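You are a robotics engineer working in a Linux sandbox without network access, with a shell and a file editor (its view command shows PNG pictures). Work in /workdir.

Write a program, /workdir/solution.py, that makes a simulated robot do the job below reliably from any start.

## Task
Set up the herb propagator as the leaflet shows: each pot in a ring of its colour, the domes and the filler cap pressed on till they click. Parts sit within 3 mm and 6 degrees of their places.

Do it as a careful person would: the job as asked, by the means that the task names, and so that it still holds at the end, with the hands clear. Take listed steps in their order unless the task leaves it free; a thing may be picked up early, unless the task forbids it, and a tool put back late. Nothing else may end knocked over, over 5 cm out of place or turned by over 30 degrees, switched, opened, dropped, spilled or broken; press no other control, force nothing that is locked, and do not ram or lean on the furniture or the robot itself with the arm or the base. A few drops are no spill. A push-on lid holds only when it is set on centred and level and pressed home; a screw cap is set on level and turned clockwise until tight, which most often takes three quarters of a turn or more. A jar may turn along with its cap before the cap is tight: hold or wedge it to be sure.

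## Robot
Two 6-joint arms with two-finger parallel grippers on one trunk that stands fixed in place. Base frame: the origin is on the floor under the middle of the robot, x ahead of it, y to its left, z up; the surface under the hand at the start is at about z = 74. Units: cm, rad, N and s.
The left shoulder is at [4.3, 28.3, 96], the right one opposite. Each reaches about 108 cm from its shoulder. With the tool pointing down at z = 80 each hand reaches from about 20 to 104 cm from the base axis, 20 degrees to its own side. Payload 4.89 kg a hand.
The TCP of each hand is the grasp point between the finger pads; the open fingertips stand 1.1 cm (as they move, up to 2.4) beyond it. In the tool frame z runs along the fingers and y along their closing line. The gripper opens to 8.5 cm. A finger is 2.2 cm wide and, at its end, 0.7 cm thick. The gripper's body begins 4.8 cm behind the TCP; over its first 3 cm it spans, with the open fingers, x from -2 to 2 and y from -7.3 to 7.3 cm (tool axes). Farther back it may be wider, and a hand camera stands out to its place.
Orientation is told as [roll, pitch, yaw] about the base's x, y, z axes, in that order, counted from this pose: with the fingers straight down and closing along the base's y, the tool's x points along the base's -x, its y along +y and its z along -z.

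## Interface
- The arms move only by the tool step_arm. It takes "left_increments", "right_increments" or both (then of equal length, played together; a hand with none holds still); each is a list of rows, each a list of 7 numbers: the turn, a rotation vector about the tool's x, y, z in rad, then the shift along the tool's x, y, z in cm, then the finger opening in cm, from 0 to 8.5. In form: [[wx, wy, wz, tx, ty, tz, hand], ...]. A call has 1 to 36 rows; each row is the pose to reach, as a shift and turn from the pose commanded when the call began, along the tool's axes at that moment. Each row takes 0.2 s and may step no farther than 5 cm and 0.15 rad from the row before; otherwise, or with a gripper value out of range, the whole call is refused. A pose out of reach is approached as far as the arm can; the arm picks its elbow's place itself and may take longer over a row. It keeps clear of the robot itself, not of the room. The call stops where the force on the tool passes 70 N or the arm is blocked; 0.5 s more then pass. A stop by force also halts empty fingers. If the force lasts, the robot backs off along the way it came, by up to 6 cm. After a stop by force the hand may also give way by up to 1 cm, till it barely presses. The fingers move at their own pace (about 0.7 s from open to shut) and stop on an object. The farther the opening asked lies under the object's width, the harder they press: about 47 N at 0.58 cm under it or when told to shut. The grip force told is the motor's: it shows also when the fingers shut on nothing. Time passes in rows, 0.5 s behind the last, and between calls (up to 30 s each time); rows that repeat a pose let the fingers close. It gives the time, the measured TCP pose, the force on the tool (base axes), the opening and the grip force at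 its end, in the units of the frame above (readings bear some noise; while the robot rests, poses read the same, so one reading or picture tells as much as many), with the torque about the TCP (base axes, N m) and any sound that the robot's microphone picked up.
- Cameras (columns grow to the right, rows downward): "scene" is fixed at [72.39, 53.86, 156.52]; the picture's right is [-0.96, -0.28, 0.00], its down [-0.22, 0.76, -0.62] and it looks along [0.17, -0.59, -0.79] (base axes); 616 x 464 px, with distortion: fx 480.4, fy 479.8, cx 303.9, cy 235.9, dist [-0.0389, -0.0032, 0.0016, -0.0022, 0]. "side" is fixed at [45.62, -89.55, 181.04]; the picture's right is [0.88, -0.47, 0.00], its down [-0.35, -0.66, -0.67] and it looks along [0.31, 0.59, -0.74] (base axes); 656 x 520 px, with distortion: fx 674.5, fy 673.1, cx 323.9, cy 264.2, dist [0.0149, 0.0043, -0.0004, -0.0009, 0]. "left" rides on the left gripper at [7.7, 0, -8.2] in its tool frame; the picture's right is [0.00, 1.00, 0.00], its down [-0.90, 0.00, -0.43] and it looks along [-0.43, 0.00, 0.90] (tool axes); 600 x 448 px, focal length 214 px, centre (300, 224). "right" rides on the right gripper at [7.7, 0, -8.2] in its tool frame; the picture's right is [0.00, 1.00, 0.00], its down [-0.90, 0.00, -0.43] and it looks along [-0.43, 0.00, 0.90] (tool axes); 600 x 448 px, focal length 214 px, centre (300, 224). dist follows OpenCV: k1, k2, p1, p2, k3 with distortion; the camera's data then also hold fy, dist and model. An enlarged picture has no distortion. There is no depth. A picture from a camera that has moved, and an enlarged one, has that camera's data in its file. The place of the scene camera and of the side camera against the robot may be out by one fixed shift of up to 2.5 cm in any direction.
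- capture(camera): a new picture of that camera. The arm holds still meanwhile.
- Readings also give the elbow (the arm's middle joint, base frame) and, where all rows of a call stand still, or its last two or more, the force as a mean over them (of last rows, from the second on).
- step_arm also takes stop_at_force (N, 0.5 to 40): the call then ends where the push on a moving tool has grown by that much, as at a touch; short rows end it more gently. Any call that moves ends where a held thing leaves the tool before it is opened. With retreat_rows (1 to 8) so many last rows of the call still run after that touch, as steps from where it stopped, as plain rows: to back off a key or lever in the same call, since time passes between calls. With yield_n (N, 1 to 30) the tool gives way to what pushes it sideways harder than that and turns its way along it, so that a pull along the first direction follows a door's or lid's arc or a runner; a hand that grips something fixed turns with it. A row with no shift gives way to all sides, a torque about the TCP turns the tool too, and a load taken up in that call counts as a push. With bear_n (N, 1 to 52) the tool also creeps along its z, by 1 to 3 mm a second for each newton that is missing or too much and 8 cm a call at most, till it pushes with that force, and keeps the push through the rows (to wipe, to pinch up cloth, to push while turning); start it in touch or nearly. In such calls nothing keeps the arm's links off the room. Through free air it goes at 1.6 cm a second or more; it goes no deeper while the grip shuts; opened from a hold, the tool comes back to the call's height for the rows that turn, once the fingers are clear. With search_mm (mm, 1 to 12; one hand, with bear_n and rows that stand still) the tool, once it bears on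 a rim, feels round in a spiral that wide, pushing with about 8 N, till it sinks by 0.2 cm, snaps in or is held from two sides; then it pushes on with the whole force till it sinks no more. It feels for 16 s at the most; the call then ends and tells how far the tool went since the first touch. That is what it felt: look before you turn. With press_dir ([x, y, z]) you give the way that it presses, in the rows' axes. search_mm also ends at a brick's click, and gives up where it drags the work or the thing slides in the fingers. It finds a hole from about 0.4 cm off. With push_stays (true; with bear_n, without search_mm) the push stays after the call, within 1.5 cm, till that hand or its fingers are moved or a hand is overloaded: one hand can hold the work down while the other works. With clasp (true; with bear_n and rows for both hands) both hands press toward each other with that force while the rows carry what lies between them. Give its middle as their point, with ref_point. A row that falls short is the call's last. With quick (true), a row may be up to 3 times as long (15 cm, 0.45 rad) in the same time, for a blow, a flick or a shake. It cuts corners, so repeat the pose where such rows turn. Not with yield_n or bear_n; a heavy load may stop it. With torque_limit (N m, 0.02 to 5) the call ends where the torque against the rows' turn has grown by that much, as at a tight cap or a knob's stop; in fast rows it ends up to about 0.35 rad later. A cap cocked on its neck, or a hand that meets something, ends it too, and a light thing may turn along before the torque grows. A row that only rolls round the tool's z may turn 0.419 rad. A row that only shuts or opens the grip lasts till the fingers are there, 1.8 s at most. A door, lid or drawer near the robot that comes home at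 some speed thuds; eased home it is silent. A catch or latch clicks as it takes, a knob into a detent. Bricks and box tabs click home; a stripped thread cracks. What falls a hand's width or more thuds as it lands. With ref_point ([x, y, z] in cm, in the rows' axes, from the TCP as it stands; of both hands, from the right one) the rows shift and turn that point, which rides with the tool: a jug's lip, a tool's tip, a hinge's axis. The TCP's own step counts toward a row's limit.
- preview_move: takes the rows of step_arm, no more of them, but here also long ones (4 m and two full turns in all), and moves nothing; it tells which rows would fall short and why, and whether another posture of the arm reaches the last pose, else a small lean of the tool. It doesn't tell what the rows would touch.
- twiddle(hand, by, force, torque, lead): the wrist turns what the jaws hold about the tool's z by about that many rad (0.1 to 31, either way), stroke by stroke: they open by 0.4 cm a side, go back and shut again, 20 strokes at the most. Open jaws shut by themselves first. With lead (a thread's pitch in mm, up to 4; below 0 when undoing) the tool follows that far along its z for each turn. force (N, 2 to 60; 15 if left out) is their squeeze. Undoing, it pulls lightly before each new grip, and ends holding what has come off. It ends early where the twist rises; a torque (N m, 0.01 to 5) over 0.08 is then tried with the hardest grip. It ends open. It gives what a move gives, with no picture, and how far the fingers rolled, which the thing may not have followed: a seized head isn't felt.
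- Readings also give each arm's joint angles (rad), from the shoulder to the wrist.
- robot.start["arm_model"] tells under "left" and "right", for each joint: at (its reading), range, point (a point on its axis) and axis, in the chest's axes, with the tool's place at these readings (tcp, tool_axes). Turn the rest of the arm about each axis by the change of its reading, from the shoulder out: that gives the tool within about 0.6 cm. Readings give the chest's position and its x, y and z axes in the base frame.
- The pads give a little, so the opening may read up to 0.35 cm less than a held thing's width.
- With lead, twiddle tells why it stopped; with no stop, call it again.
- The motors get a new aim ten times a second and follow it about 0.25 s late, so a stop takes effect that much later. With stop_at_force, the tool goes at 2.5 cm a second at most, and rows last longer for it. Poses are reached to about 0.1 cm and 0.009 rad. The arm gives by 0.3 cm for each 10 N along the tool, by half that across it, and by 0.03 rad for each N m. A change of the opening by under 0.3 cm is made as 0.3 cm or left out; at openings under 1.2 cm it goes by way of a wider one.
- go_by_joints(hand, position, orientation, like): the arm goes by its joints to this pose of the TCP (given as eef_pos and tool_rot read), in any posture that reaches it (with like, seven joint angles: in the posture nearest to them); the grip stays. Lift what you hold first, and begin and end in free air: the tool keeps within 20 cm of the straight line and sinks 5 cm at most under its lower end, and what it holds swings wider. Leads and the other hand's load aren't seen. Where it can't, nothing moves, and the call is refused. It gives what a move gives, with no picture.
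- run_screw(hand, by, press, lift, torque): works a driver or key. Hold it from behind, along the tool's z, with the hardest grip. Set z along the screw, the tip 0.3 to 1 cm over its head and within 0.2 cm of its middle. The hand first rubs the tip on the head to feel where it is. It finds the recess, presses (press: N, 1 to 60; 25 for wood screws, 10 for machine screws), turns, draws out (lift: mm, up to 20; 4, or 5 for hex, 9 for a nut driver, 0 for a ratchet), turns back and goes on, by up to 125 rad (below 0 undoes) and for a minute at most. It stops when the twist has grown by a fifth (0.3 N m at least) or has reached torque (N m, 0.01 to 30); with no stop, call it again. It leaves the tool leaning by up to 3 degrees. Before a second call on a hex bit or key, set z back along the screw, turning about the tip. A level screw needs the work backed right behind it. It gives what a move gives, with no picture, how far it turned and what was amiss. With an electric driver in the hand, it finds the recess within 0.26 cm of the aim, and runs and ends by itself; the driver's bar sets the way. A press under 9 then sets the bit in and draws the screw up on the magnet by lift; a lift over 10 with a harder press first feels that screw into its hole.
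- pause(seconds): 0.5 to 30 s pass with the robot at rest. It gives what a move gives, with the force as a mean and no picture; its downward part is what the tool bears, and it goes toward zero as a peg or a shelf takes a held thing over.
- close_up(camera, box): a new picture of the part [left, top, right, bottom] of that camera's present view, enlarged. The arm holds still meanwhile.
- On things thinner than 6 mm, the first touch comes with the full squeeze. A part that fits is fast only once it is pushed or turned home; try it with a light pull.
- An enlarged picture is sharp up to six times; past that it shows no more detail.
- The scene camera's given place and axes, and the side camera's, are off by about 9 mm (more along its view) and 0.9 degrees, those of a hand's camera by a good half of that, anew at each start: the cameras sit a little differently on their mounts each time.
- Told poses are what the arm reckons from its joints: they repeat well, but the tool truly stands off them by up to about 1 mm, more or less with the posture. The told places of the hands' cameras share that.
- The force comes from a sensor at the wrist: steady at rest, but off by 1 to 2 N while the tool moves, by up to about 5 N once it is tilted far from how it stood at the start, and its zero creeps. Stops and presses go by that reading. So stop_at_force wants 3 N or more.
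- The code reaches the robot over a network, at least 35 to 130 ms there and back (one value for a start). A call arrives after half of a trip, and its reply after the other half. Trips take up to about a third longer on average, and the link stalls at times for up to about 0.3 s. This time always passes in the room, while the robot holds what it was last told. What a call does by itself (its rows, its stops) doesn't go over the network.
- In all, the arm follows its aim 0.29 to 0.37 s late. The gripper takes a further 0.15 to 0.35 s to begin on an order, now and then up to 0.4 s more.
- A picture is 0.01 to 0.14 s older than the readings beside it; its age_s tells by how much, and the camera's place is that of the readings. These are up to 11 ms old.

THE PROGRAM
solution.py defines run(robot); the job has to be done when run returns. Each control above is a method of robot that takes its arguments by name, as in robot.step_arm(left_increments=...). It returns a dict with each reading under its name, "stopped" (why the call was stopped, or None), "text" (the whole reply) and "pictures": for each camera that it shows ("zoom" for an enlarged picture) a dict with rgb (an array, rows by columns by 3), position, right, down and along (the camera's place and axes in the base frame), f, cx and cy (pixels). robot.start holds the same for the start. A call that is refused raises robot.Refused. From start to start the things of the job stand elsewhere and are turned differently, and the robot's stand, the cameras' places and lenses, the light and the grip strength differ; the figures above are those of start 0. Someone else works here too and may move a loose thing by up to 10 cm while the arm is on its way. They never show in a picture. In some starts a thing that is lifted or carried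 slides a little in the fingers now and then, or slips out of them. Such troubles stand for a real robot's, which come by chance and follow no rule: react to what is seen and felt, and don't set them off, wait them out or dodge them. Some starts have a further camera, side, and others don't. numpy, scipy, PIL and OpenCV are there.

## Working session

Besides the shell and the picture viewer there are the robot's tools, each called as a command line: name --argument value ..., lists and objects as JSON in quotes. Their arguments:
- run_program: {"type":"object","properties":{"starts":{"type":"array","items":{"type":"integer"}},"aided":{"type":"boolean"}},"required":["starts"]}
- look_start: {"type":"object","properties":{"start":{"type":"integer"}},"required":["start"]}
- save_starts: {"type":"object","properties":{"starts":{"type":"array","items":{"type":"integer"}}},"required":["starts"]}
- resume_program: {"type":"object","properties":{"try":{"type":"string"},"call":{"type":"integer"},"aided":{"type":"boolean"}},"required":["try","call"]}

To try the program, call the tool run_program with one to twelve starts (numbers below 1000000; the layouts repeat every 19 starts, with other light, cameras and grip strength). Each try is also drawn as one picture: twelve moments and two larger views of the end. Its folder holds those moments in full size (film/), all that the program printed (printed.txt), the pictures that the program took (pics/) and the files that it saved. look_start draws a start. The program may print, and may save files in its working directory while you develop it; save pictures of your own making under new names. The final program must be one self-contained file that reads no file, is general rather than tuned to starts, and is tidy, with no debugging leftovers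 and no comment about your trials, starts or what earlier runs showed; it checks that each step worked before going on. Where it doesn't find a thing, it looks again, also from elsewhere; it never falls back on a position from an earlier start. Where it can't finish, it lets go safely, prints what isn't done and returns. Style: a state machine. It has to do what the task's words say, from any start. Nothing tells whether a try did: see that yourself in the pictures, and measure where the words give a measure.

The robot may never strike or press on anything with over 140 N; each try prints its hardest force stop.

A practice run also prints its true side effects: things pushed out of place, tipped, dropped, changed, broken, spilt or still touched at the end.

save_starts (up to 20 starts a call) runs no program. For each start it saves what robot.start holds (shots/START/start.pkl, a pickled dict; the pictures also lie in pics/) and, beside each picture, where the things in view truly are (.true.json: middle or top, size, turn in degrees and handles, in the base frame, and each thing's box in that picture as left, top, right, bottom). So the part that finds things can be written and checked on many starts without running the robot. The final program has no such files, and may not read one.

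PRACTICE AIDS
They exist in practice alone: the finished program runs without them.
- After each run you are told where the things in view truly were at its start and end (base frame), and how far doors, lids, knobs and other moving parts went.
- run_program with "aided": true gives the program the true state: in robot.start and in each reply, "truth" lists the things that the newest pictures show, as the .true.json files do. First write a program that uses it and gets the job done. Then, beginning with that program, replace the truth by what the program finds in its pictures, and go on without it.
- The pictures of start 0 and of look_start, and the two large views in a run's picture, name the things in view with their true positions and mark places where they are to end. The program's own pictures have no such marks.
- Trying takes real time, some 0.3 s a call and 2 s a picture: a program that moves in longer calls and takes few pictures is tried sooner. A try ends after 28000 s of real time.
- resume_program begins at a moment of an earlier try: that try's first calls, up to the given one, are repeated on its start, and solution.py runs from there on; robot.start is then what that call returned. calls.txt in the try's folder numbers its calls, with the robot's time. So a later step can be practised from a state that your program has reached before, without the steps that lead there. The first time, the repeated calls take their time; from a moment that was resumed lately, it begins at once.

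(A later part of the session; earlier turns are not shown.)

```bash
cd /workdir; cat solution.py; echo ------; cat runs/005_start8/printed.txt | cut -c1-260 | head -150
```

```text
import numpy as np, cv2, pickle, time
from scipy.spatial.transform import Rotation as Rot
R0=np.diag([-1.,1,-1])
def rot(rpy): return Rot.from_euler('xyz',rpy).as_matrix()@R0
def wrap(a): return (a+np.pi)%(2*np.pi)-np.pi
def ik(side,P,R):
    s=1 if side=='left' else -1
    B=np.array([6,42*s,96.]); a=R[:,2]; W=P-24.2*a-B
    phi=np.arctan2(W[1],W[0])+s*np.arcsin(13.4/np.hypot(W[0],W[1]))
    u=np.array([np.cos(phi),np.sin(phi),0]); n=np.array([-u[1],u[0],0])
    d=np.cross(a,n); d/=np.linalg.norm(d); W1=W-10*d
    reach=np.hypot(W1@u,W1[2])
    q7=np.arctan2(d@R[:,1],-d@R[:,0])
    return reach,q7,phi,W1+B
class A:
    def __init__(s,robot):
        s.r=robot; s.o=robot.start; s.g={'left':8.5,'right':8.5}; s.cmd={h:s.pose(h) for h in s.g}
    def pose(s,h):
        p=np.array(s.o[h+'_eef_pos'],float); e=np.array(s.o[h+'_tool_rot'],float)
        phi=ik(h,p,rot(e))[2]; e[2]=phi+wrap(e[2]-phi); return p,e
    def go(s,h,p=None,e=None,g=None,step=4,rep=0,say=True,d=None,**kw):
        p0,e0=s.cmd[h]; p=p0 if p is None else np.array(p,float); e=e0 if e is None else np.array(e,float)
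        if d is not None: p=p+d
        g=s.g[h] if g is None else g
        n=int(max(1,np.ceil(np.linalg.norm(p-p0)/step),np.ceil(np.linalg.norm(e-e0)/.13)))
        Ra=rot(e0); rows=[]; m=0
        if n+rep>36:
            s.go(h,(p+p0)/2,(e+e0)/2,g,step,0,say,**kw); return s.go(h,p,e,g,step,rep,say,**kw)
        for i in list(range(1,n+1))+[n]*rep:
            q=p0+(p-p0)*i/n; R=rot(e0+(e-e0)*i/n); m=max(m,ik(h,q,R)[0])
            rows.append([*Rot.from_matrix(Ra.T@R).as_rotvec(),*(Ra.T@(q-p0)),g])
        o=s.r.step_arm(**{h+'_increments':np.array(rows).tolist()},**kw); s.g[h]=g; s.o=o
        p1,e1=s.pose(h); s.cmd[h]=(p1,e1) if (o['stopped'] or 'out of reach' in o['text'] or 'bear_n' in kw) else (p,e)
        extra=[l for l in o['text'].split('\n') if not l.startswith(('left_','right_','chest','time','left joints','right joints'))]
        if say: print(h[0],p1.round(2),e1.round(3),'err',(p1-p).round(2),(e1-e).round(3),'reach %.1f'%m,'F',o[h+'_ft_force'],'gap',o[h+'_finger_gap'],o[h+'_grip_force'],extra or '')
        return o
    def keep(s,name,pic,o):
        d=dict(pic); d['read']={k:v for k,v in o.items() if k not in('pictures','text')}
        pickle.dump(d,open(name+'.pkl','wb'))
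    def shot(s,h,name):
        o=s.r.capture(camera=h); s.keep(name,o['pictures'][h],{**s.o,**o}); s.pic=o['pictures'][h]
    def zoom(s,h,name,P,r):
        p,e=s.pose(h); R=rot(e); c=p+R@[7.7,0,-8.2]; d=R.T@(np.array(P)-c)
        z=d@[-.4287,0,.9034]; uv=np.array([300+214.4*d[1]/z,224+214.4*(d@[-.9034,0,-.4287])/z])
        w=min(300,max(50,r*214.4/z)); hh=w*448/600
        u=np.clip(uv[0],w,600-w); v=np.clip(uv[1],hh,448-hh)
        o=s.r.close_up(camera=h,box=[int(round(x)) for x in(u-w,v-hh,u+w,v+hh)]); s.keep(name,o['pictures']['zoom'],{**s.o,**o})
PARK={'left':([55,48,105],[0,0,0]),'right':([55,-48,105],[0,0,0])}
UP=np.array([0,0,1.])
def tr(a,*names):
    T=a.r.capture(camera='scene')['truth']
    print('TRUTH',[(t['name'],t['centre'],t['yaw'],t['tilt'],t['foot_top_z']) for t in T if any(n in t['name'] for n in names)])
def at(G,e,k): return np.array(G)-k*rot(e)[:,2]
def pick(a,h,G,e,k,wide,g,name):
    p=at(G,e,k); a.go(h,[p[0],p[1],93],e,wide,say=False); a.go(h,p+5*UP,e,say=False); a.shot(h,name+'_pre'); a.zoom(h,name+'_prez',G,5)
    a.go(h,p,e,stop_at_force=8,say=False); a.go(h,p,e,g); a.go(h,[p[0],p[1],93],e); a.shot(h,name+'_held'); a.zoom(h,name+'_heldz',np.array(G)+(93-p[2])*UP,5)
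def show(a,h,k,dz,r,name):
    o='left' if h=='right' else 'right'; s=1 if o=='left' else -1
    e=a.cmd[h][1].copy(); e[2]=s*2.8 if abs(e[2])>1.6 and False else e[2]
    G=np.array([64,0,95.]); a.go(h,at(G,e,k),e,say=False)
    eo=[0,-1.0,-s*1.3]; R=rot(eo); T=G+dz*UP; p=T-22*(R@[-.4287,0,.9034]-.15*R@[-.9034,0,-.4287])-R@[7.7,0,-8.2]
    a.go(o,p,eo,8.5); a.zoom(o,name+'_side',T,r); a.go(o,*PARK[o],say=False)
def place(a,h,G,e,k,name,gap=2.):
    p=at(G,e,k); a.go(h,[p[0],p[1],94],e,say=False); a.go(h,p+gap*UP,e); a.shot(h,name+'_hov'); a.zoom(h,name+'_hovz',G,5)
    a.go(h,p-UP,e,stop_at_force=5,step=.3); a.zoom(h,name+'_inz',G,5)
def run(robot):
    a=A(robot); t=time.time()
    for h in PARK: a.go(h,*PARK[h],say=False)
    print('--deck'); e=[0,.3,-1.7]; pick(a,'left',[89.5,32.5,76.4],e,1.4,4,0,'deck')
    e=[0,.3,-1.7-np.pi/2]; place(a,'left',[85,-4,79.3],e,1.4,'deck'); a.go('left',g=4); a.go('left',d=10*UP,say=False); a.shot('left','deck_done'); tr(a,'deck','trough')
    print('--cap'); e=[0,.35,-3.0]; pick(a,'left',[90,19.3,76.1],e,1.8,5,0,'cap'); show(a,'left',1.8,-.5,3,'cap')
    e=[0,.35,-3.3]; place(a,'left',[81.4,-14.8,78.6],e,1.8,'cap')
    for i in range(8): a.go('left',d=-.2*UP)
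    a.go('left',g=5); a.go('left',d=10*UP,say=False); tr(a,'cap','deck'); a.go('left',*PARK['left'],say=False)
    print('--pot'); e=[0,.45,-2.7]; pick(a,'right',[90.4,-26.9,78.6],e,1.4,6.2,4.55,'pot'); show(a,'right',1.4,-1,5,'pot')
    e=[0,.45,-2.4]; place(a,'right',[88.6,-7.8,79.],e,1.4,'pot',4); a.go('right',g=6); a.go('right',d=6*UP,say=False); a.zoom('right','pot_done',[88.6,-7.8,80],5); tr(a,'purple')
    print('--dome'); e=[0,.45,-2.7]; pick(a,'right',[82.8,-26.7,76.4],e,1.0,6.2,4.5,'dome'); show(a,'right',1.,0,5,'dome')
    e=[0,.45,-2.4]; place(a,'right',[88.6,-7.8,81.6],e,1.,'dome',2.5)
    for i in range(7): a.go('right',d=-.2*UP)
    a.go('right',g=6); a.go('right',d=8*UP,say=False); a.zoom('right','dome_done',[88.6,-7.8,82],5); tr(a,'dome'); a.go('right',*PARK['right'],say=False)
    print('--tube'); e=[0,.5,-2.9]; pick(a,'left',[83,19.3,80.8],e,1.0,4,0,'tube'); show(a,'left',1,-2.6,6.5,'tube')
    e=[0,.5,-3.3]; place(a,'left',[88.6,-14.8,81.3],e,1.,'tube',4); a.go('left',g=4); a.go('left',d=8*UP,say=False); tr(a,'tube')
    print('--float'); e=[0,.5,-2.9]; pick(a,'left',[76,19.3,83.2],e,1.0,3,0,'float'); show(a,'left',1,-3.8,8,'float')
    e=[0,.5,-3.3]; p=at([88.6,-14.8,92.5],e,1.); a.go('left',p+3*UP,e); a.go('left',p,e); a.shot('left','float_hov'); a.zoom('left','float_hovz',[88.6,-14.8,85],5)
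    a.go('left',p-10*UP,e,stop_at_force=5,step=.5); a.go('left',g=3); a.go('left',d=8*UP,say=False); tr(a,'float','tube')
    a.go('left',*PARK['left'],say=False)
    print(time.time()-t)
------
--deck
l [89.46 32.04 77.73] [-0.004  0.3   -1.698] err [ 0.01 -0.05 -0.01] [-0.004  0.     0.002] reach 73.3 F [0.1, -0.1, 0.6] gap 1.96 40.7 
l [89.48 32.09 92.99] [-0.002  0.3   -1.698] err [ 0.03  0.   -0.01] [-0.002  0.     0.002] reach 75.8 F [-0.2, 0.6, -1.1] gap 1.96 40.6 
l [84.55 -3.94 82.68] [ 0.004  0.3   -3.271] err [-0.04  0.01  0.04] [ 0.004  0.    -0.   ] reach 75.2 F [0.3, 0.7, -0.9] gap 1.96 40.8 
l [84.64 -3.98 80.72] [ 0.     0.302 -3.272] err [ 0.05 -0.03  1.08] [ 0.     0.002 -0.001] reach 74.1 F [0.1, 0.6, 0.0] gap 1.96 41.1 ["stopped in row 9 (left hand): the force on the tool changed by as much as was asked; the commanded pose now lies on the row
l [84.64 -3.98 80.72] [ 0.     0.302 -3.272] err [0. 0. 0.] [0. 0. 0.] reach 74.0 F [0.4, 1.0, 0.4] gap 4.03 0.1 
TRUTH [('propagator trough', [85.0, -3.0, 76.1], -90.0, 0, [74.0, 78.2]), ('pot deck', [85.1, -3.0, 78.8], -90.0, 0, [77.4, 80.3])]
--cap
l [89.33 19.2  77.78] [ 3.000e-03  3.480e-01 -3.001e+00] err [-0.06 -0.01 -0.01] [ 0.003 -0.002 -0.001] reach 68.3 F [0.2, 0.8, 0.9] gap 3.17 41.4 
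l [89.33 19.21 92.91] [ 3.000e-03  3.460e-01 -3.001e+00] err [-0.06 -0.   -0.09] [ 0.003 -0.004 -0.001] reach 70.3 F [0.2, 0.5, -0.1] gap 3.17 41.1 
r [ 61.22  -9.97 102.59] [-0.002 -1.     1.302] err [-0.01 -0.01 -0.03] [-0.002  0.     0.002] reach 48.2 F [2.7, 1.0, 0.3] gap 8.51 0.0 
l [ 80.76 -14.71  82.33] [ 2.000e-03  3.490e-01 -3.299e+00] err [-0.03 -0.01  0.04] [ 0.002 -0.001  0.001] reach 77.3 F [0.5, 0.6, 0.0] gap 3.17 40.8 
l [ 80.77 -14.71  80.5 ] [ 2.000e-03  3.490e-01 -3.299e+00] err [-0.02 -0.01  1.21] [ 0.002 -0.001  0.001] reach 76.3 F [0.4, 0.7, 1.1] gap 3.17 41.1 ["stopped in row 8 (left hand): the force on the tool changed by as much as was asked; the commanded pose now 
l [ 80.77 -14.71  80.49] [ 2.000e-03  3.510e-01 -3.298e+00] err [0.   0.   0.19] [0.    0.002 0.001] reach 76.2 F [0.1, 0.7, 3.5] gap 3.17 40.5 
l [ 80.78 -14.72  80.49] [ 2.000e-03  3.520e-01 -3.298e+00] err [ 0.01 -0.01  0.39] [0.    0.003 0.001] reach 76.2 F [-0.2, 1.1, 6.7] gap 3.17 40.8 
l [ 80.78 -14.74  80.48] [ 2.000e-03  3.520e-01 -3.298e+00] err [ 0.01 -0.03  0.58] [0.    0.003 0.001] reach 76.2 F [-1.4, 1.9, 10.0] gap 3.17 40.5 
l [ 80.78 -14.75  80.48] [ 2.000e-03  3.540e-01 -3.298e+00] err [ 0.01 -0.04  0.78] [0.    0.005 0.001] reach 76.2 F [-1.8, 2.7, 13.1] gap 3.17 41.1 
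l [ 80.77 -14.73  80.47] [ 0.005  0.358 -3.298] err [ 0.   -0.02  0.97] [0.003 0.009 0.001] reach 76.2 F [-1.7, 1.7, 15.9] gap 3.17 40.4 
l [ 80.78 -14.75  80.46] [ 3.000e-03  3.580e-01 -3.298e+00] err [ 0.01 -0.04  1.16] [0.001 0.009 0.001] reach 76.1 F [-3.8, 4.1, 19.1] gap 3.17 40.6 
l [ 80.74 -14.7   80.36] [ 3.000e-03  3.580e-01 -3.298e+00] err [-0.03  0.01  1.26] [0.001 0.009 0.001] reach 76.1 F [-3.2, 2.3, 20.4] gap 3.17 41.2 ['heard: snap']
l [ 80.74 -14.71  80.36] [ 3.000e-03  3.580e-01 -3.298e+00] err [-0.03  0.    1.46] [0.001 0.009 0.001] reach 76.1 F [-4.3, 4.9, 23.9] gap 3.17 41.1 
l [ 80.75 -14.68  80.39] [ 0.004  0.356 -3.299] err [-0.02  0.03  1.49] [0.002 0.007 0.   ] reach 76.1 F [0.8, 2.1, 1.3] gap 5.0 0.1 
TRUTH [('pot deck', [85.0, -3.3, 78.8], -90.0, 0, [77.4, 80.3]), ('blue filler cap', [81.4, -15.1, 78.2], -107.0, 0, [77.0, 79.4])]
--pot
r [ 89.8  -27.13  79.92] [ 1.000e-03  4.520e-01 -2.696e+00] err [-0.05  0.03  0.06] [0.001 0.002 0.004] reach 64.7 F [0.5, 0.8, 0.4] gap 4.75 18.0 
r [ 89.77 -27.13  93.04] [ 0.     0.45  -2.696] err [-0.08  0.03  0.04] [0.    0.    0.004] reach 66.3 F [1.1, 1.4, -1.1] gap 4.75 18.0 
l [ 61.16   9.84 102.13] [ 0.    -0.997 -1.297] err [-0.07 -0.12  0.01] [0.    0.003 0.003] reach 48.2 F [-0.6, 1.3, -0.7] gap 8.51 0.1 
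r [88.26 -8.26 84.38] [ 0.     0.459 -2.398] err [ 0.11 -0.05  0.12] [0.    0.009 0.002] reach 69.8 F [0.9, 1.2, 0.1] gap 4.75 17.8 
r [88.22 -8.19 80.32] [ 0.     0.459 -2.398] err [0.07 0.02 1.06] [0.    0.009 0.002] reach 68.9 F [1.0, 0.2, 2.0] gap 4.75 17.0 ["stopped in row 17 (right hand): the force on the tool changed by as much as was asked; the commanded pose now lies on the row's l
r [88.22 -8.2  80.32] [ 0.     0.459 -2.398] err [ 0.   -0.01  0.  ] [0. 0. 0.] reach 68.6 F [1.7, 0.0, 0.9] gap 6.08 0.0 
TRUTH [('purple chive pot', [100.9, -46.9, 77.1], 89.0, 0, [74.4, 79.8]), ('purple chive pot', [88.6, -7.7, 77.5], -74.0, 0, [74.8, 80.2])]
--dome
r [ 82.35 -26.94  77.44] [-2.000e-03  4.450e-01 -2.702e+00] err [-0.06 -0.05  0.14] [-0.002 -0.005 -0.002] reach 57.2 F [1.1, 1.6, 1.2] gap 4.75 10.5 
r [ 82.43 -26.85  93.09] [-2.000e-03  4.450e-01 -2.702e+00] err [0.02 0.04 0.09] [-0.002 -0.005 -0.002] reach 59.1 F [0.8, 0.8, -0.7] gap 4.75 10.5 
l [ 61.03   9.94 103.31] [ 0.004 -1.    -1.304] err [-0.2  -0.02  0.19] [ 0.004  0.    -0.004] reach 48.2 F [-0.7, 1.5, -1.5] gap 8.51 0.0 
r [88.31 -8.09 85.05] [ 0.003  0.45  -2.394] err [0.03 0.   0.05] [0.003 0.    0.006] reach 70.0 F [1.1, 0.7, 0.8] gap 4.88 13.2 
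r [88.36 -8.09 82.75] [ 0.004  0.45  -2.396] err [0.08 0.   1.25] [0.004 0.    0.004] reach 69.1 F [1.7, 1.0, 1.8] gap 4.91 15.2 ["stopped in row 11 (right hand): the force on the tool changed by as much as was asked; the commanded pose now lies on the row's l
r [88.37 -8.08 82.74] [ 0.003  0.452 -2.395] err [0.01 0.01 0.19] [-0.001  0.002  0.001] reach 69.0 F [1.8, 1.3, 4.3] gap 4.91 15.0 
r [88.38 -8.08 82.74] [ 0.003  0.454 -2.395] err [0.02 0.01 0.39] [-0.001  0.004  0.001] reach 69.0 F [0.7, 0.8, 7.6] gap 4.91 14.9 
r [88.38 -8.07 82.73] [ 0.003  0.454 -2.395] err [0.02 0.02 0.58] [-0.001  0.004  0.001] reach 69.0 F [-0.1, 0.8, 11.2] gap 4.91 14.7 
r [88.39 -8.07 82.71] [ 0.007  0.457 -2.393] err [0.03 0.02 0.76] [0.003 0.007 0.003] reach 69.0 F [-1.3, 0.6, 13.6] gap 4.91 15.2 
r [88.38 -8.1  82.61] [ 0.01   0.461 -2.391] err [ 0.02 -0.01  0.86] [0.006 0.011 0.005] reach 69.0 F [0.8, 1.0, 14.9] gap 4.88 15.5 
r [88.37 -8.11 82.45] [ 0.01   0.461 -2.391] err [ 0.01 -0.02  0.9 ] [0.006 0.011 0.005] reach 68.9 F [1.3, 1.3, 14.6] gap 4.88 15.3 
r [88.34 -8.11 81.9 ] [ 0.009  0.457 -2.393] err [-0.02 -0.02  0.55] [0.005 0.007 0.003] reach 68.9 F [0.7, 0.2, 10.5] gap 4.88 14.9 
r [88.32 -8.12 81.9 ] [ 0.009  0.457 -2.393] err [-0.04 -0.03  0.55] [0.005 0.007 0.003] reach 68.9 F [1.5, 0.7, 0.3] gap 6.05 0.0 
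TRUTH [('clear dome', [88.7, -7.8, 82.1], -76.0, 0, [79.7, 84.5]), ('clear dome', [82.6, -35.3, 76.8], -91.0, 0, [74.4, 79.2]), ('clear dome', [82.4, -43.9, 76.8], -91.0, 0, [74.4, 79.2]), ('clear dome', [75.2, -26.5, 76.8], -91.0, 0, [74.4, 79.2]), ('clear do
--tube
l [82.41 19.14 81.79] [-2.000e-03  4.960e-01 -2.901e+00] err [-0.12 -0.05  0.11] [-0.002 -0.004 -0.001] reach 59.9 F [0.8, 0.7, 1.0] gap 1.64 40.6 
l [82.45 19.12 93.11] [-0.004  0.494 -2.901] err [-0.08 -0.07  0.11] [-0.004 -0.006 -0.001] reach 61.4 F [0.2, 0.4, 0.1] gap 1.64 40.4 
r [ 61.22 -10.   100.63] [ 0.007 -0.993  1.295] err [-0.01 -0.04  0.11] [ 0.007  0.007 -0.005] reach 48.1 F [2.6, 1.2, 1.1] gap 8.51 0.1 
l [ 88.   -14.8   86.46] [ 0.007  0.501 -3.297] err [-0.13 -0.08  0.28] [0.007 0.001 0.003] reach 80.3 F [0.2, 1.1, 0.5] gap 1.64 40.9 
l [ 88.   -14.81  82.02] [ 0.005  0.499 -3.297] err [-0.13 -0.09  0.84] [ 0.005 -0.001  0.003] reach 79.8 F [0.2, 1.6, 1.0] gap 1.64 41.1 ["stopped in row 17 (left hand): the force on the tool changed by as much as was asked; the commanded pose now lies on the
l [ 88.   -14.81  82.02] [ 0.005  0.499 -3.297] err [0. 0. 0.] [0. 0. 0.] reach 79.6 F [0.2, 1.4, 0.1] gap 4.03 0.1 
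TRUTH [('gauge tube', [88.6, -14.9, 78.4], -113.0, 0, [74.6, 82.2])]
--float
l [75.55 19.15 84.14] [ 2.000e-03  4.990e-01 -2.901e+00] err [ 0.02 -0.04  0.06] [ 0.002 -0.001 -0.001] reach 53.5 F [-0.4, 1.1, 0.4] gap 0.95 40.7 
l [75.54 19.15 93.05] [ 2.000e-03  4.970e-01 -2.901e+00] err [ 0.01 -0.04  0.05] [ 0.002 -0.003 -0.001] reach 55.0 F [0.0, 0.8, 0.3] gap 0.95 40.4 
r [61.25 -9.98 99.49] [ 0.005 -0.998  1.298] err [ 0.02 -0.02  0.17] [ 0.005  0.002 -0.002] reach 48.1 F [2.7, 0.0, 0.1] gap 8.51 0.0 
l [ 88.06 -14.79  96.34] [-0.005  0.503 -3.304] err [-0.07 -0.07 -0.04] [-0.005  0.003 -0.004] reach 81.4 F [0.2, 0.8, 0.0] gap 0.95 40.7 
l [ 88.11 -14.75  93.43] [-3.000e-03  5.040e-01 -3.305e+00] err [-0.02 -0.03  0.05] [-0.003  0.004 -0.005] reach 80.8 F [0.1, 1.7, 0.5] gap 0.95 41.1 
l [ 88.09 -14.76  84.86] [-3.000e-03  5.030e-01 -3.305e+00] err [-0.04 -0.04  1.48] [-0.003  0.003 -0.005] reach 80.7 F [-0.7, 1.1, 3.1] gap 0.95 41.0 ["stopped in row 19 (left hand): the force on the tool changed by as much as was asked; the commanded pose no
l [ 88.08 -14.76  84.86] [-3.000e-03  5.030e-01 -3.305e+00] err [-0.01  0.    0.  ] [0. 0. 0.] reach 79.7 F [0.0, 0.5, 0.5] gap 3.04 0.2 
TRUTH [('gauge tube', [88.6, -14.8, 78.4], -113.0, 0, [74.6, 82.2]), ('red-tipped float', [88.6, -14.8, 79.3], -111.0, 0, [74.4, 84.3])]
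333.4091691970825
```

View /workdir/start0/pics/000_scene.png

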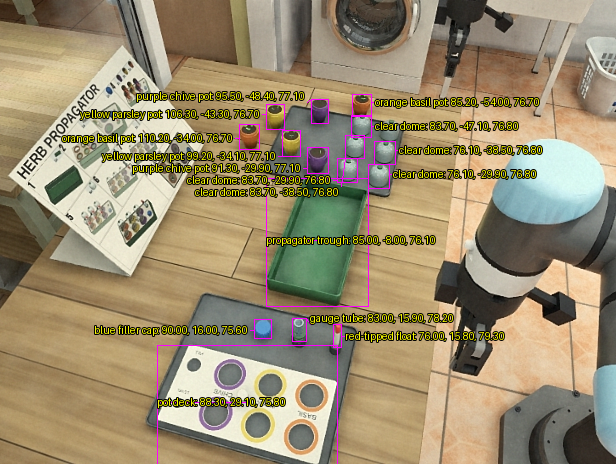

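```bash
cd /workdir; head -c 5000 t0.txt; ls runs/005_start8 runs/005_start8/pics | head -120; cat pk.py mont.py
```

```text
stopped None
text time: 0.0
left_eef_pos: [59.3, 21.71, 102.35]
left_tool_rot: [0.0, 0.0, 0.0]
left_ft_force: [0.0, 0.0, 0.0]
left_torque: [0.0, 0.0, 0.0]
left_finger_gap: 8.52
left_grip_force: 0.1
left_joint angles: [0.127, 0.187, 0.0, 1.674, 1.861, 1.571, 0.127]
left_elbow: [13.7, 40.3, 137.79]
right_eef_pos: [65.65, -43.51, 100.92]
right_tool_rot: [0.0, 0.0, 0.0]
right_ft_force: [0.0, 0.0, 0.0]
right_torque: [0.0, 0.0, 0.0]
right_finger_gap: 8.52
right_grip_force: 0.1
right_joint angles: [-0.251, 0.257, 0.0, 1.625, 1.881, 1.571, -0.251]
right_elbow: [16.6, -43.99, 137.1]
chest position: [0.01, 0.01, 96.0]
chest axes: [[1.0, 0.0, 0.0], [0.0, 1.0, 0.0], [0.0, 0.0, 1.0]]
time 0.0
left_eef_pos [59.3, 21.71, 102.35]
left_tool_rot [0.0, 0.0, 0.0]
left_ft_force [0.0, 0.0, 0.0]
left_torque [0.0, 0.0, 0.0]
left_finger_gap 8.52
left_grip_force 0.1
left_joint angles [0.127, 0.187, 0.0, 1.674, 1.861, 1.571, 0.127]
left_elbow [13.7, 40.3, 137.79]
right_eef_pos [65.65, -43.51, 100.92]
right_tool_rot [0.0, 0.0, 0.0]
right_ft_force [0.0, 0.0, 0.0]
right_torque [0.0, 0.0, 0.0]
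right_finger_gap 8.52
right_grip_force 0.1
right_joint angles [-0.251, 0.257, 0.0, 1.625, 1.881, 1.571, -0.251]
right_elbow [16.6, -43.99, 137.1]
chest position [0.01, 0.01, 96.0]
chest axes [[1.0, 0.0, 0.0], [0.0, 1.0, 0.0], [0.0, 0.0, 1.0]]
scene {'position': array([ 72.39,  53.86, 156.52]), 'right': array([-0.9607, -0.2778,  0.    ]), 'down': array([-0.2186,  0.7559, -0.6171]), 'along': array([ 0.1714, -0.5928, -0.7869]), 'f': 480.4, 'cx': 303.9, 'cy': 235.9, 'fy': 479.8, 'dist': array([-0.0389, -0.0032,  0.0016, -0.0022,  0.    ]), 'model': 'radial', 'age_s': 0.037, 'rgb': (464, 616, 3)}
right {'position': array([ 57.92, -43.54, 109.05]), 'right': array([ 0.0012,  1.    , -0.0019]), 'down': array([ 9.035e-01, -3.000e-04,  4.287e-01]), 'along': array([ 0.4287, -0.0023, -0.9035]), 'f': 214.4, 'cx': 300.0, 'cy': 224.0, 'age_s': 0.022, 'rgb': (448, 600, 3)}
left {'position': array([ 51.65,  21.7 , 110.53]), 'right': array([ 6.0e-04,  1.0e+00, -1.7e-03]), 'down': array([9.034e-01, 2.000e-04, 4.287e-01]), 'along': array([ 0.4287, -0.0018, -0.9034]), 'f': 214.4, 'cx': 300.0, 'cy': 224.0, 'age_s': 0.045, 'rgb': (448, 600, 3)}
side {'position': array([ 45.62, -89.55, 181.04]), 'right': array([ 0.8838, -0.4678,  0.    ]), 'down': array([-0.3474, -0.6563, -0.6697]), 'along': array([ 0.3133,  0.5919, -0.7426]), 'f': 674.5, 'cx': 323.9, 'cy': 264.2, 'fy': 673.1, 'dist': array([ 0.0149,  0.0043, -0.0004, -0.0009,  0.    ]), 'model': 'radial', 'age_s': 0.037, 'rgb': (520, 656, 3)}
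arm_model {'left': {'at': [0.12671, 0.18658, 0.0, 1.67395, 1.86122, 1.57045, 0.12689], 'range': [[-2.96706, 2.96706], [-1.65806, 1.95477], [0.0, 0.0], [0.03491, 2.86234], [-1.15192, 4.76475], [-2.96706, 2.96706], [-3.05433, 3.05433]], 'point': [[6.0, 42.0, 0.0], [4.26, 28.31, 0.0], [4.26, 28.31, 0.0], [13.73, 40.31, 41.76], [51.0, 35.56, 30.56], [49.39, 22.96, 30.56], [59.32, 21.7, 20.57]], 'axis': [[0.0, 0.0, -1.0], [0.1264, 0.992, 0.0], [0.0, 0.0, 0.0], [0.1264, 0.992, 0.0], [-0.1264, -0.992, 0.0], [0.992, -0.1264, 0.0006], [-0.0006, 0.0004, 1.0]], 'slides': [False, False, False, False, False, False, False], 'tcp': [59.33, 21.69, 6.36], 'tool_axes': [[-1.0, -0.0001, -0.0006], [-0.0001, 1.0, -0.0004], [0.0006, -0.0004, -1.0]]}, 'right': {'at': [-0.25185, 0.25709, 0.0, 1.62438, 1.88216, 1.57132, -0.25133], 'range': [[-2.96706, 2.96706], [-1.65806, 1.95477], [0.0, 0.0], [0.03491, 2.86234], [-1.15192, 4.76475], [-2.96706, 2.96706], [-3.05433, 3.05433]], 'point': [[6.0, -42.0, 0.0], [9.44, -28.64, 0.0], [9.44, -28.64, 0.0], [16.64, -44.02, 41.1], [52.79, -53.32, 29.12], [55.95, -41.02, 29.12], [65.64, -43.52, 19.12]], 'axis': [[0.0, 0.0, 1.0], [0.2492, 0.9685, 0.0], [0.0, 0.0, 0.0], [0.2492, 0.9685, 0.0], [-0.2492, -0.9685, 0.0], [-0.9685, 0.2492, -0.0006], [0.0005, -0.0006, -1.0]], 'slides': [False, False, False, False, False, False, False], 'tcp': [65.65, -43.52, 4.92], 'tool_axes': [[-1.0, 0.0005, -0.0005], [0.0005, 1.0, -0.0006], [0.0005, -0.0006, -1.0]]}}
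== 0 ['scene', 'right', 'left', 'side'] [59.3, 21.71, 102.35] [65.65, -43.51, 100.92] [0.01, 0.01, 96.0] [ 72.39  53.86 156.52] [ 45.62 -89.55 181.04]
    blue filler cap [90.0, 16.0, 75.6] [3.2, 3.2, 2.4] -89.0 [74.4, 76.8] 
    clear dome [76.1, -38.5, 76.8] [4.9, 4.9, 4.8] -90.0 [74.4, 79.2] 
    clear dome [76.1, -29.9, 76.8] [4.9, 4.9, 4.8] -90.0 [74.4, 79.2] 
    clear dome [83.7, -47.1, 76.8] [4.9, 4.9, 4.8] -90.0 [74.4, 79.2] 
    clear dome [83.7, -38.5, 76.8] [4.9, 4.9, 4.8] -90.0 [74.4, 79.2] 
    clear dome [83.7, -29.9, 76.8] [4.9, 4.9, 4.8] -90.0 [74.4, 79.2] 
    gauge tube [83.0, 15.9, 78.2] [2.5, 2.5, 7.6] -89.0 [74.4, 82.0] 
    orange basil pot [85.2, -54.0, 76.7] [4.8, 4.8, 5.4] -3.0 [74.0, 79.4] 
    orange basil pot [110.2, -34.0, 76.7] [4.8, 4.8, 5.4] -14.0 [74.0, 79.4] 
    pot deck [88.3, 29.1, 75.8] [28.4, 14.4, 2.9] 1.0 [74.4, 77.3] 
    propagator trough [85.0, -8.0, 76.1] [29.2, 15.2, 4.2] -90.0 [74.0runs/005_start8:
calls.txt
cap_held.pkl
cap_heldz.pkl
cap_hov.pkl
cap_hovz.pkl
cap_inz.pkl
cap_pre.pkl
cap_prez.pkl
cap_side.pkl
deck_done.pkl
deck_held.pkl
deck_heldz.pkl
deck_hov.pkl
deck_hovz.pkl
deck_inz.pkl
deck_pre.pkl
deck_prez.pkl
dome_done.pkl
dome_held.pkl
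dome_heldz.pkl
dome_hov.pkl
dome_hovz.pkl
dome_inz.pkl
dome_pre.pkl
dome_prez.pkl
dome_side.pkl
film
film.png
float_held.pkl
float_heldz.pkl
float_hov.pkl
float_hovz.pkl
float_pre.pkl
float_prez.pkl
float_side.pkl
pics
pot_done.pkl
pot_held.pkl
pot_heldz.pkl
pot_hov.pkl
pot_hovz.pkl
pot_inz.pkl
pot_pre.pkl
pot_prez.pkl
pot_side.pkl
printed.txt
solution.py
tube_held.pkl
tube_heldz.pkl
tube_hov.pkl
tube_hovz.pkl
tube_inz.pkl
tube_pre.pkl
tube_prez.pkl
tube_side.pkl

runs/005_start8/pics:
000_left.json
000_left.png
000_right.json
000_right.png
000_scene.json
000_scene.png
000_side.json
000_side.png
006_left.json
006_left.png
007_zoom.json
007_zoom.png
012_left.json
012_left.png
013_zoom.json
013_zoom.png
017_left.json
017_left.png
018_zoom.json
018_zoom.png
020_zoom.json
020_zoom.png
024_left.json
024_left.png
025_scene.json
025_scene.png
028_left.json
028_left.png
029_zoom.json
029_zoom.png
034_left.json
034_left.png
035_zoom.json
035_zoom.png
039_zoom.json
039_zoom.png
044_left.json
044_left.png
045_zoom.json
045_zoom.png
048_zoom.json
048_zoom.png
061_scene.json
061_scene.png
067_right.json
067_right.png
068_zoom.json
068_zoom.png
073_right.json
073_right.png
074_zoom.json
074_zoom.png
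078_zoom.json
078_zoom.png
083_right.json
083_right.png
084_zoom.json
084_zoom.png
087_zoom.json
087_zoom.png
090_zoom.json
090_zoom.png
import sys,pickle,numpy as np
from PIL import Image
out,cols=sys.argv[1],int(sys.argv[2])
ims=[Image.fromarray(pickle.load(open(f,'rb'))['rgb']) for f in sys.argv[3:]]
w=max(i.width for i in ims);h=max(i.height for i in ims)
W=Image.new('RGB',(w*min(cols,len(ims)),h*((len(ims)+cols-1)//cols)))
for k,i in enumerate(ims): W.paste(i,(w*(k%cols),h*(k//cols)))
W.save(out)
import sys
from PIL import Image
out,cols,rotate=sys.argv[1],int(sys.argv[2]),int(sys.argv[3])
ims=[Image.open(f).convert('RGB').rotate(rotate) for f in sys.argv[4:]]
w=max(i.width for i in ims);h=max(i.height for i in ims)
W=Image.new('RGB',(w*min(cols,len(ims)),h*((len(ims)+cols-1)//cols)))
for k,i in enumerate(ims): W.paste(i,(w*(k%cols),h*(k//cols)))
W.save(out)
```

```bash
cd /workdir; B=runs/005_start8; python pk.py v/m1.png 3 $B/pot_pre.pkl $B/pot_heldz.pkl $B/pot_hov.pkl $B/dome_prez.pkl $B/dome_heldz.pkl $B/dome_hov.pkl $B/dome_side.pkl $B/pot_side.pkl $B/dome_done.pkl; sed -n '/^== 0/,/^== 3/p' t0.txt | cut -c1-160
```

```text
== 0 ['scene', 'right', 'left', 'side'] [59.3, 21.71, 102.35] [65.65, -43.51, 100.92] [0.01, 0.01, 96.0] [ 72.39  53.86 156.52] [ 45.62 -89.55 181.04]
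    blue filler cap [90.0, 16.0, 75.6] [3.2, 3.2, 2.4] -89.0 [74.4, 76.8] 
    clear dome [76.1, -38.5, 76.8] [4.9, 4.9, 4.8] -90.0 [74.4, 79.2] 
    clear dome [76.1, -29.9, 76.8] [4.9, 4.9, 4.8] -90.0 [74.4, 79.2] 
    clear dome [83.7, -47.1, 76.8] [4.9, 4.9, 4.8] -90.0 [74.4, 79.2] 
    clear dome [83.7, -38.5, 76.8] [4.9, 4.9, 4.8] -90.0 [74.4, 79.2] 
    clear dome [83.7, -29.9, 76.8] [4.9, 4.9, 4.8] -90.0 [74.4, 79.2] 
    gauge tube [83.0, 15.9, 78.2] [2.5, 2.5, 7.6] -89.0 [74.4, 82.0] 
    orange basil pot [85.2, -54.0, 76.7] [4.8, 4.8, 5.4] -3.0 [74.0, 79.4] 
    orange basil pot [110.2, -34.0, 76.7] [4.8, 4.8, 5.4] -14.0 [74.0, 79.4] 
    pot deck [88.3, 29.1, 75.8] [28.4, 14.4, 2.9] 1.0 [74.4, 77.3] 
    propagator trough [85.0, -8.0, 76.1] [29.2, 15.2, 4.2] -90.0 [74.0, 78.2] 
    purple chive pot [91.3, -29.9, 77.1] [4.8, 4.8, 5.4] -90.0 [74.4, 79.8] 
    purple chive pot [95.5, -48.4, 77.1] [4.8, 4.8, 5.4] 31.0 [74.4, 79.8] 
    red-tipped float [76.0, 15.8, 79.3] [1.0, 1.0, 9.9] -89.0 [74.4, 84.3] 
    yellow parsley pot [99.2, -34.1, 77.1] [4.8, 4.8, 5.4] -7.0 [74.4, 79.8] 
    yellow parsley pot [106.3, -43.3, 76.7] [4.8, 4.8, 5.4] -160.0 [74.0, 79.4] 
== 1 ['scene', 'right', 'left', 'side'] [53.0, 18.38, 104.39] [59.71, -38.93, 101.23] [0.01, -0.01, 95.99] [ 69.64 -66.37 161.68] [ 55.81  48.91 160.63]
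    blue filler cap [90.0, 19.3, 75.6] [3.2, 3.2, 2.4] -90.0 [74.4, 76.8] 
    clear dome [76.1, -33.5, 76.8] [4.9, 4.9, 4.8] -90.0 [74.4, 79.2] 
    clear dome [76.1, -24.9, 76.8] [4.9, 4.9, 4.8] -90.0 [74.4, 79.2] 
    clear dome [83.7, -42.1, 76.8] [4.9, 4.9, 4.8] -90.0 [74.4, 79.2] 
    clear dome [83.7, -33.5, 76.8] [4.9, 4.9, 4.8] -90.0 [74.4, 79.2] 
    clear dome [83.7, -24.9, 76.8] [4.9, 4.9, 4.8] -90.0 [74.4, 79.2] 
    gauge tube [83.0, 19.3, 78.2] [2.5, 2.5, 7.6] -90.0 [74.4, 82.0] 
    orange basil pot [91.3, -33.5, 77.1] [4.8, 4.8, 5.4] -90.0 [74.4, 79.8] 
    orange basil pot [102.0, -33.2, 77.1] [4.8, 4.8, 5.4] -27.0 [74.4, 79.8] 
    pot deck [88.5, 32.5, 75.8] [28.4, 14.4, 2.9] 0.0 [74.4, 77.3] 
    propagator trough [83.0, -3.2, 76.1] [29.2, 15.2, 4.2] -90.0 [74.0, 78.2] 
    purple chive pot [84.6, -49.4, 76.7] [4.8, 4.8, 5.4] 55.0 [74.0, 79.4] 
    purple chive pot [107.5, -49.5, 76.7] [4.8, 4.8, 5.4] 66.0 [74.0, 79.4] 
    red-tipped float [76.0, 19.3, 79.3] [1.0, 1.0, 9.9] -90.0 [74.4, 84.3] 
    yellow parsley pot [94.2, -41.1, 77.1] [4.8, 4.8, 5.4] -119.0 [74.4, 79.8] 
    yellow parsley pot [98.9, -24.9, 77.1] [4.8, 4.8, 5.4] -90.0 [74.4, 79.8] 
== 2 ['scene', 'right', 'left', 'side'] [58.32, 27.14, 99.22] [65.17, -28.76, 103.5] [-0.0, 0.0, 96.01] [ 60.67 -53.26 158.87] [ 57.04 103.02 166.61]
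    blue filler cap [90.0, 30.7, 75.6] [3.2, 3.2, 2.4] -89.0 [74.4, 76.8] 
    clear dome [76.1, -23.5, 76.8] [4.9, 4.9, 4.8] -90.0 [74.4, 79.2] 
    clear dome [76.1, -14.9, 76.8] [4.9, 4.9, 4.8] -90.0 [74.4, 79.2] 
    clear dome [83.7, -32.1, 76.8] [4.9, 4.9, 4.8] -90.0 [74.4, 79.2] 
    clear dome [83.7, -23.5, 76.8] [4.9, 4.9, 4.8] -90.0 [74.4, 79.2] 
    clear dome [83.7, -14.9, 76.8] [4.9, 4.9, 4.8] -90.0 [74.4, 79.2] 
    gauge tube [83.0, 30.6, 78.2] [2.5, 2.5, 7.6] -89.0 [74.4, 82.0] 
    orange basil pot [102.3, -26.9, 77.1] [4.8, 4.8, 5.4] 92.0 [74.4, 79.8] 
    orange basil pot [111.3, -34.6, 76.7] [4.8, 4.8, 5.4] -55.0 [74.0, 79.4] 
    pot deck [88.3, 43.9, 75.8] [28.4, 14.4, 2.9] 1.0 [74.4, 77.3] 
    propagator trough [82.8, 6.9, 76.1] [29.2, 15.2, 4.2] -92.0 [74.0, 78.2] 
    purple chive pot [91.3, -14.9, 77.1] [4.8, 4.8, 5.4] -90.0 [74.4, 79.8] 
    purple chive pot [109.8, -22.1, 76.7] [4.8, 4.8, 5.4] -7.0 [74.0, 79.4] 
    red-tipped float [76.0, 30.5, 79.3] [1.0, 1.0, 9.9] -89.0 [74.4, 84.3] 
    yellow parsley pot [94.1, -38.9, 76.7] [4.8, 4.8, 5.4] 44.0 [74.0, 79.4] 
    yellow parsley pot [98.9, -14.9, 77.1] [4.8, 4.8, 5.4] -90.0 [74.4, 79.8] 
== 3 ['scene', 'right', 'left', 'side'] [56.23, 21.5, 98.8] [60.73, -31.66, 107.58] [-0.03, 0.01, 95.99] [ 45.53  40.51 160.36] [ 62.38 -64.44 160.44]
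```

View /workdir/v/m1.png

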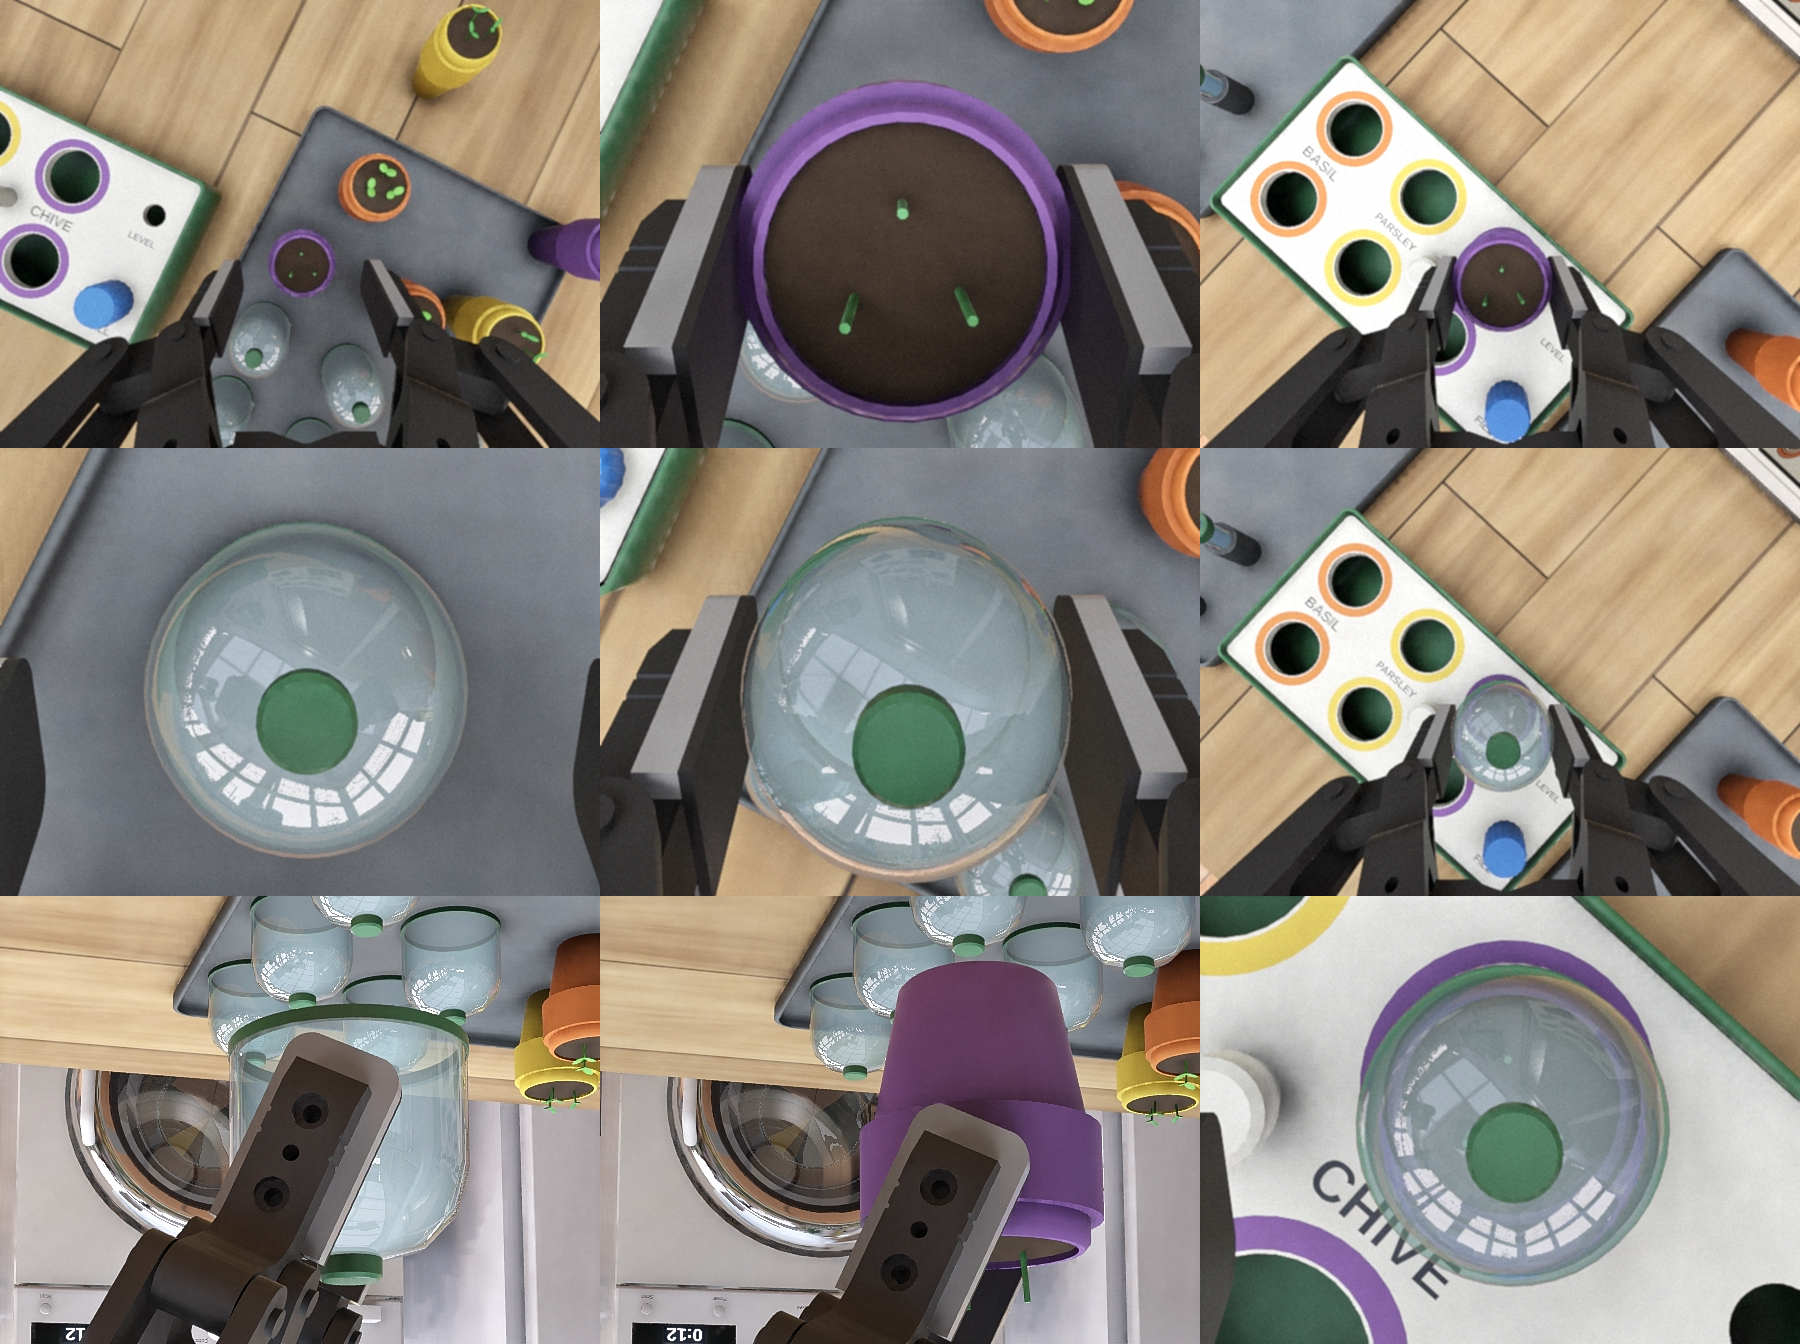

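```bash
cd /workdir; B=runs/005_start8; python pk.py v/m1.png 3 $B/deck_pre.pkl $B/deck_hov.pkl $B/deck_done.pkl $B/cap_hovz.pkl $B/tube_hovz.pkl $B/float_hovz.pkl $B/cap_side.pkl $B/tube_side.pkl $B/float_side.pkl; sed -n '/^def run/,$p' runs/004_start8/solution.py; df -h /workdir | tail -1; head -20 runs/005_start8/calls.txt | cut -c1-200; cat runs/005_start8/pics/007_zoom.json; cat shots/0/pics/000_left.true.json | head -c 1200
```

```text
def run(robot):
    a=A(robot); t=time.time()
    a.go('right',[55,-50,105])
    D=[86,32.5,74.8]
    small=[([76,19.3,80],7),([83,19.3,78],5.5),([90,19.3,75.6],3)]
    for i,(yaw,pitch,dist) in enumerate([(0,0,26),(1.57,0.2,28),(2.8,.3,28),(0,0,36),(-1.57,.1,28),(-2.8,.4,26)]):
        view(a,'left',f'c{i}',D,dist,yaw,pitch,[(D,18)]+(small if i in(1,2,4) else []))
    for d in ([.05,0,0],[0,.05,0],[0,0,.05],[-.1,0,0],[0,-.2,0],[0,0,0],[0,0,0]): a.go('left',d=np.array(d))
    e=[0,.3,-1.7]; R=rot(e); G=np.array([88.5,32.5,76.4]); p=G-1.4*R[:,2]
    a.go('left',p+[0,0,5],e,4.0); a.shot('left','k0'); a.zoom('left','k0z',G,4)
    a.go('left',p,e,stop_at_force=8); a.go('left',p,e); a.go('left',p,e,0); a.shot('left','k1')
    a.go('left',p+[0,0,12],e); a.shot('left','k2')
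    e=[0,.3,-1.7-np.pi/2]; R=rot(e); G=np.array([85,-3,79.3]); p=G-1.4*R[:,2]
    a.go('left',p+[0,0,9],e); a.shot('left','k3')
    a.go('left',p+[0,0,2],e); a.go('left',p+[0,0,2],e); a.shot('left','k4')
    o=a.go('left',p+[0,0,-1],e,stop_at_force=6,step=.3); a.shot('left','k5')
    a.go('left',g=4); o=a.go('left',d=np.array([0,0,10]));  a.shot('left','k6')
    print([t for t in a.r.capture(camera='scene')['truth'] if 'deck' in t['name'] or 'trough' in t['name']])
    a.go('left',[60,45,105],[0,0,-1])
    D=[85,-1,77.7]
    for i,(yaw,pitch,dist) in enumerate([(0,-.1,26),(1.57,0.2,28),(3.0,.5,26),(0,0,36),(-1.57,.1,28),(-2.4,.5,26)]):
        view(a,'right',f'r{i}',D,dist,yaw,pitch,[(D,18)])
    T=robot.start['truth']; pots=[t['centre'] for t in T if t['name'].endswith('pot')]; pots.sort()
    print(pots)
    for i,(yaw,pitch,dist) in enumerate([(-2.6,.5,22),(-1.57,-.2,24),(0,-.3,26),(1.57,-.2,24),(2.8,.1,24)]):
        view(a,'right',f's{i}',[86,-30,77],dist,yaw,pitch,[(pots[0],4),(pots[1],4),([83.7,-24.9,76.8],4)])
    print(time.time()-t)
/dev/vda        252G  1.7G   80G   3% /
1 2.3 s step_arm
2 4.2 s step_arm
3 7.7 s step_arm
4 9.0 s step_arm
5 9.0 s capture
6 9.1 s close_up
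7 11.8 s step_arm
8 13.3 s step_arm
9 14.8 s step_arm
10 14.8 s capture
11 14.9 s close_up
12 18.2 s step_arm
13 19.4 s step_arm
14 19.5 s capture
15 19.6 s close_up
16 22.0 s step_arm
17 22.0 s close_up
18 23.3 s step_arm
19 24.6 s step_arm
20 24.7 s capture
{"position": [90.13, 37.01, 92.82], "right": [0.9919, -0.1276, -0.0036], "down": [-0.1257, -0.9814, 0.1453], "along": [-0.0221, -0.1438, -0.9894], "f": 1010.9, "cx": 300.0, "cy": 99.0, "age_s": 0.028}{"time_s": 0.0, "things": [{"name": "propagator trough", "centre": [85.0, -8.0, 76.1], "size": [29.2, 15.2, 4.2], "yaw": -90.0, "tilt": 0, "foot_top_z": [74.0, 78.2], "box": [71, 264, 236, 332]}, {"name": "gauge tube", "centre": [83.0, 15.9, 78.2], "size": [2.5, 2.5, 7.6], "yaw": -89.0, "tilt": 0, "foot_top_z": [74.4, 82.0], "box": [264, 288, 278, 317]}, {"name": "red-tipped float", "centre": [76.0, 15.8, 79.3], "size": [1.0, 1.0, 9.9], "yaw": -89.0, "tilt": 0, "foot_top_z": [74.4, 84.3], "box": [260, 263, 272, 295]}, {"name": "pot deck", "centre": [88.3, 29.1, 75.8], "size": [28.4, 14.4, 2.9], "yaw": 1.0, "tilt": 0, "foot_top_z": [74.4, 77.3], "box": [300, 249, 372, 347]}, {"name": "orange basil pot", "centre": [110.2, -34.0, 76.7], "size": [4.8, 4.8, 5.4], "yaw": -14.0, "tilt": 0, "foot_top_z": [74.0, 79.4]}, {"name": "orange basil pot", "centre": [85.2, -54.0, 76.7], "size": [4.8, 4.8, 5.4], "yaw": -3.0, "tilt": 0, "foot_top_z": [74.0, 79.4]}, {"name": "yellow parsley pot", "centre": [106.3, -43.3, 76.7], "size": [4.8, 4.8, 5.4], "yaw": -160.0, "tilt": 0, "foot_top_z": [74.0, 79.4], "box": [25, 355, 58, 383]}, {"name": "yellow parsley pot", "centre": [99.2, -34.1, 77.1], "size":
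```

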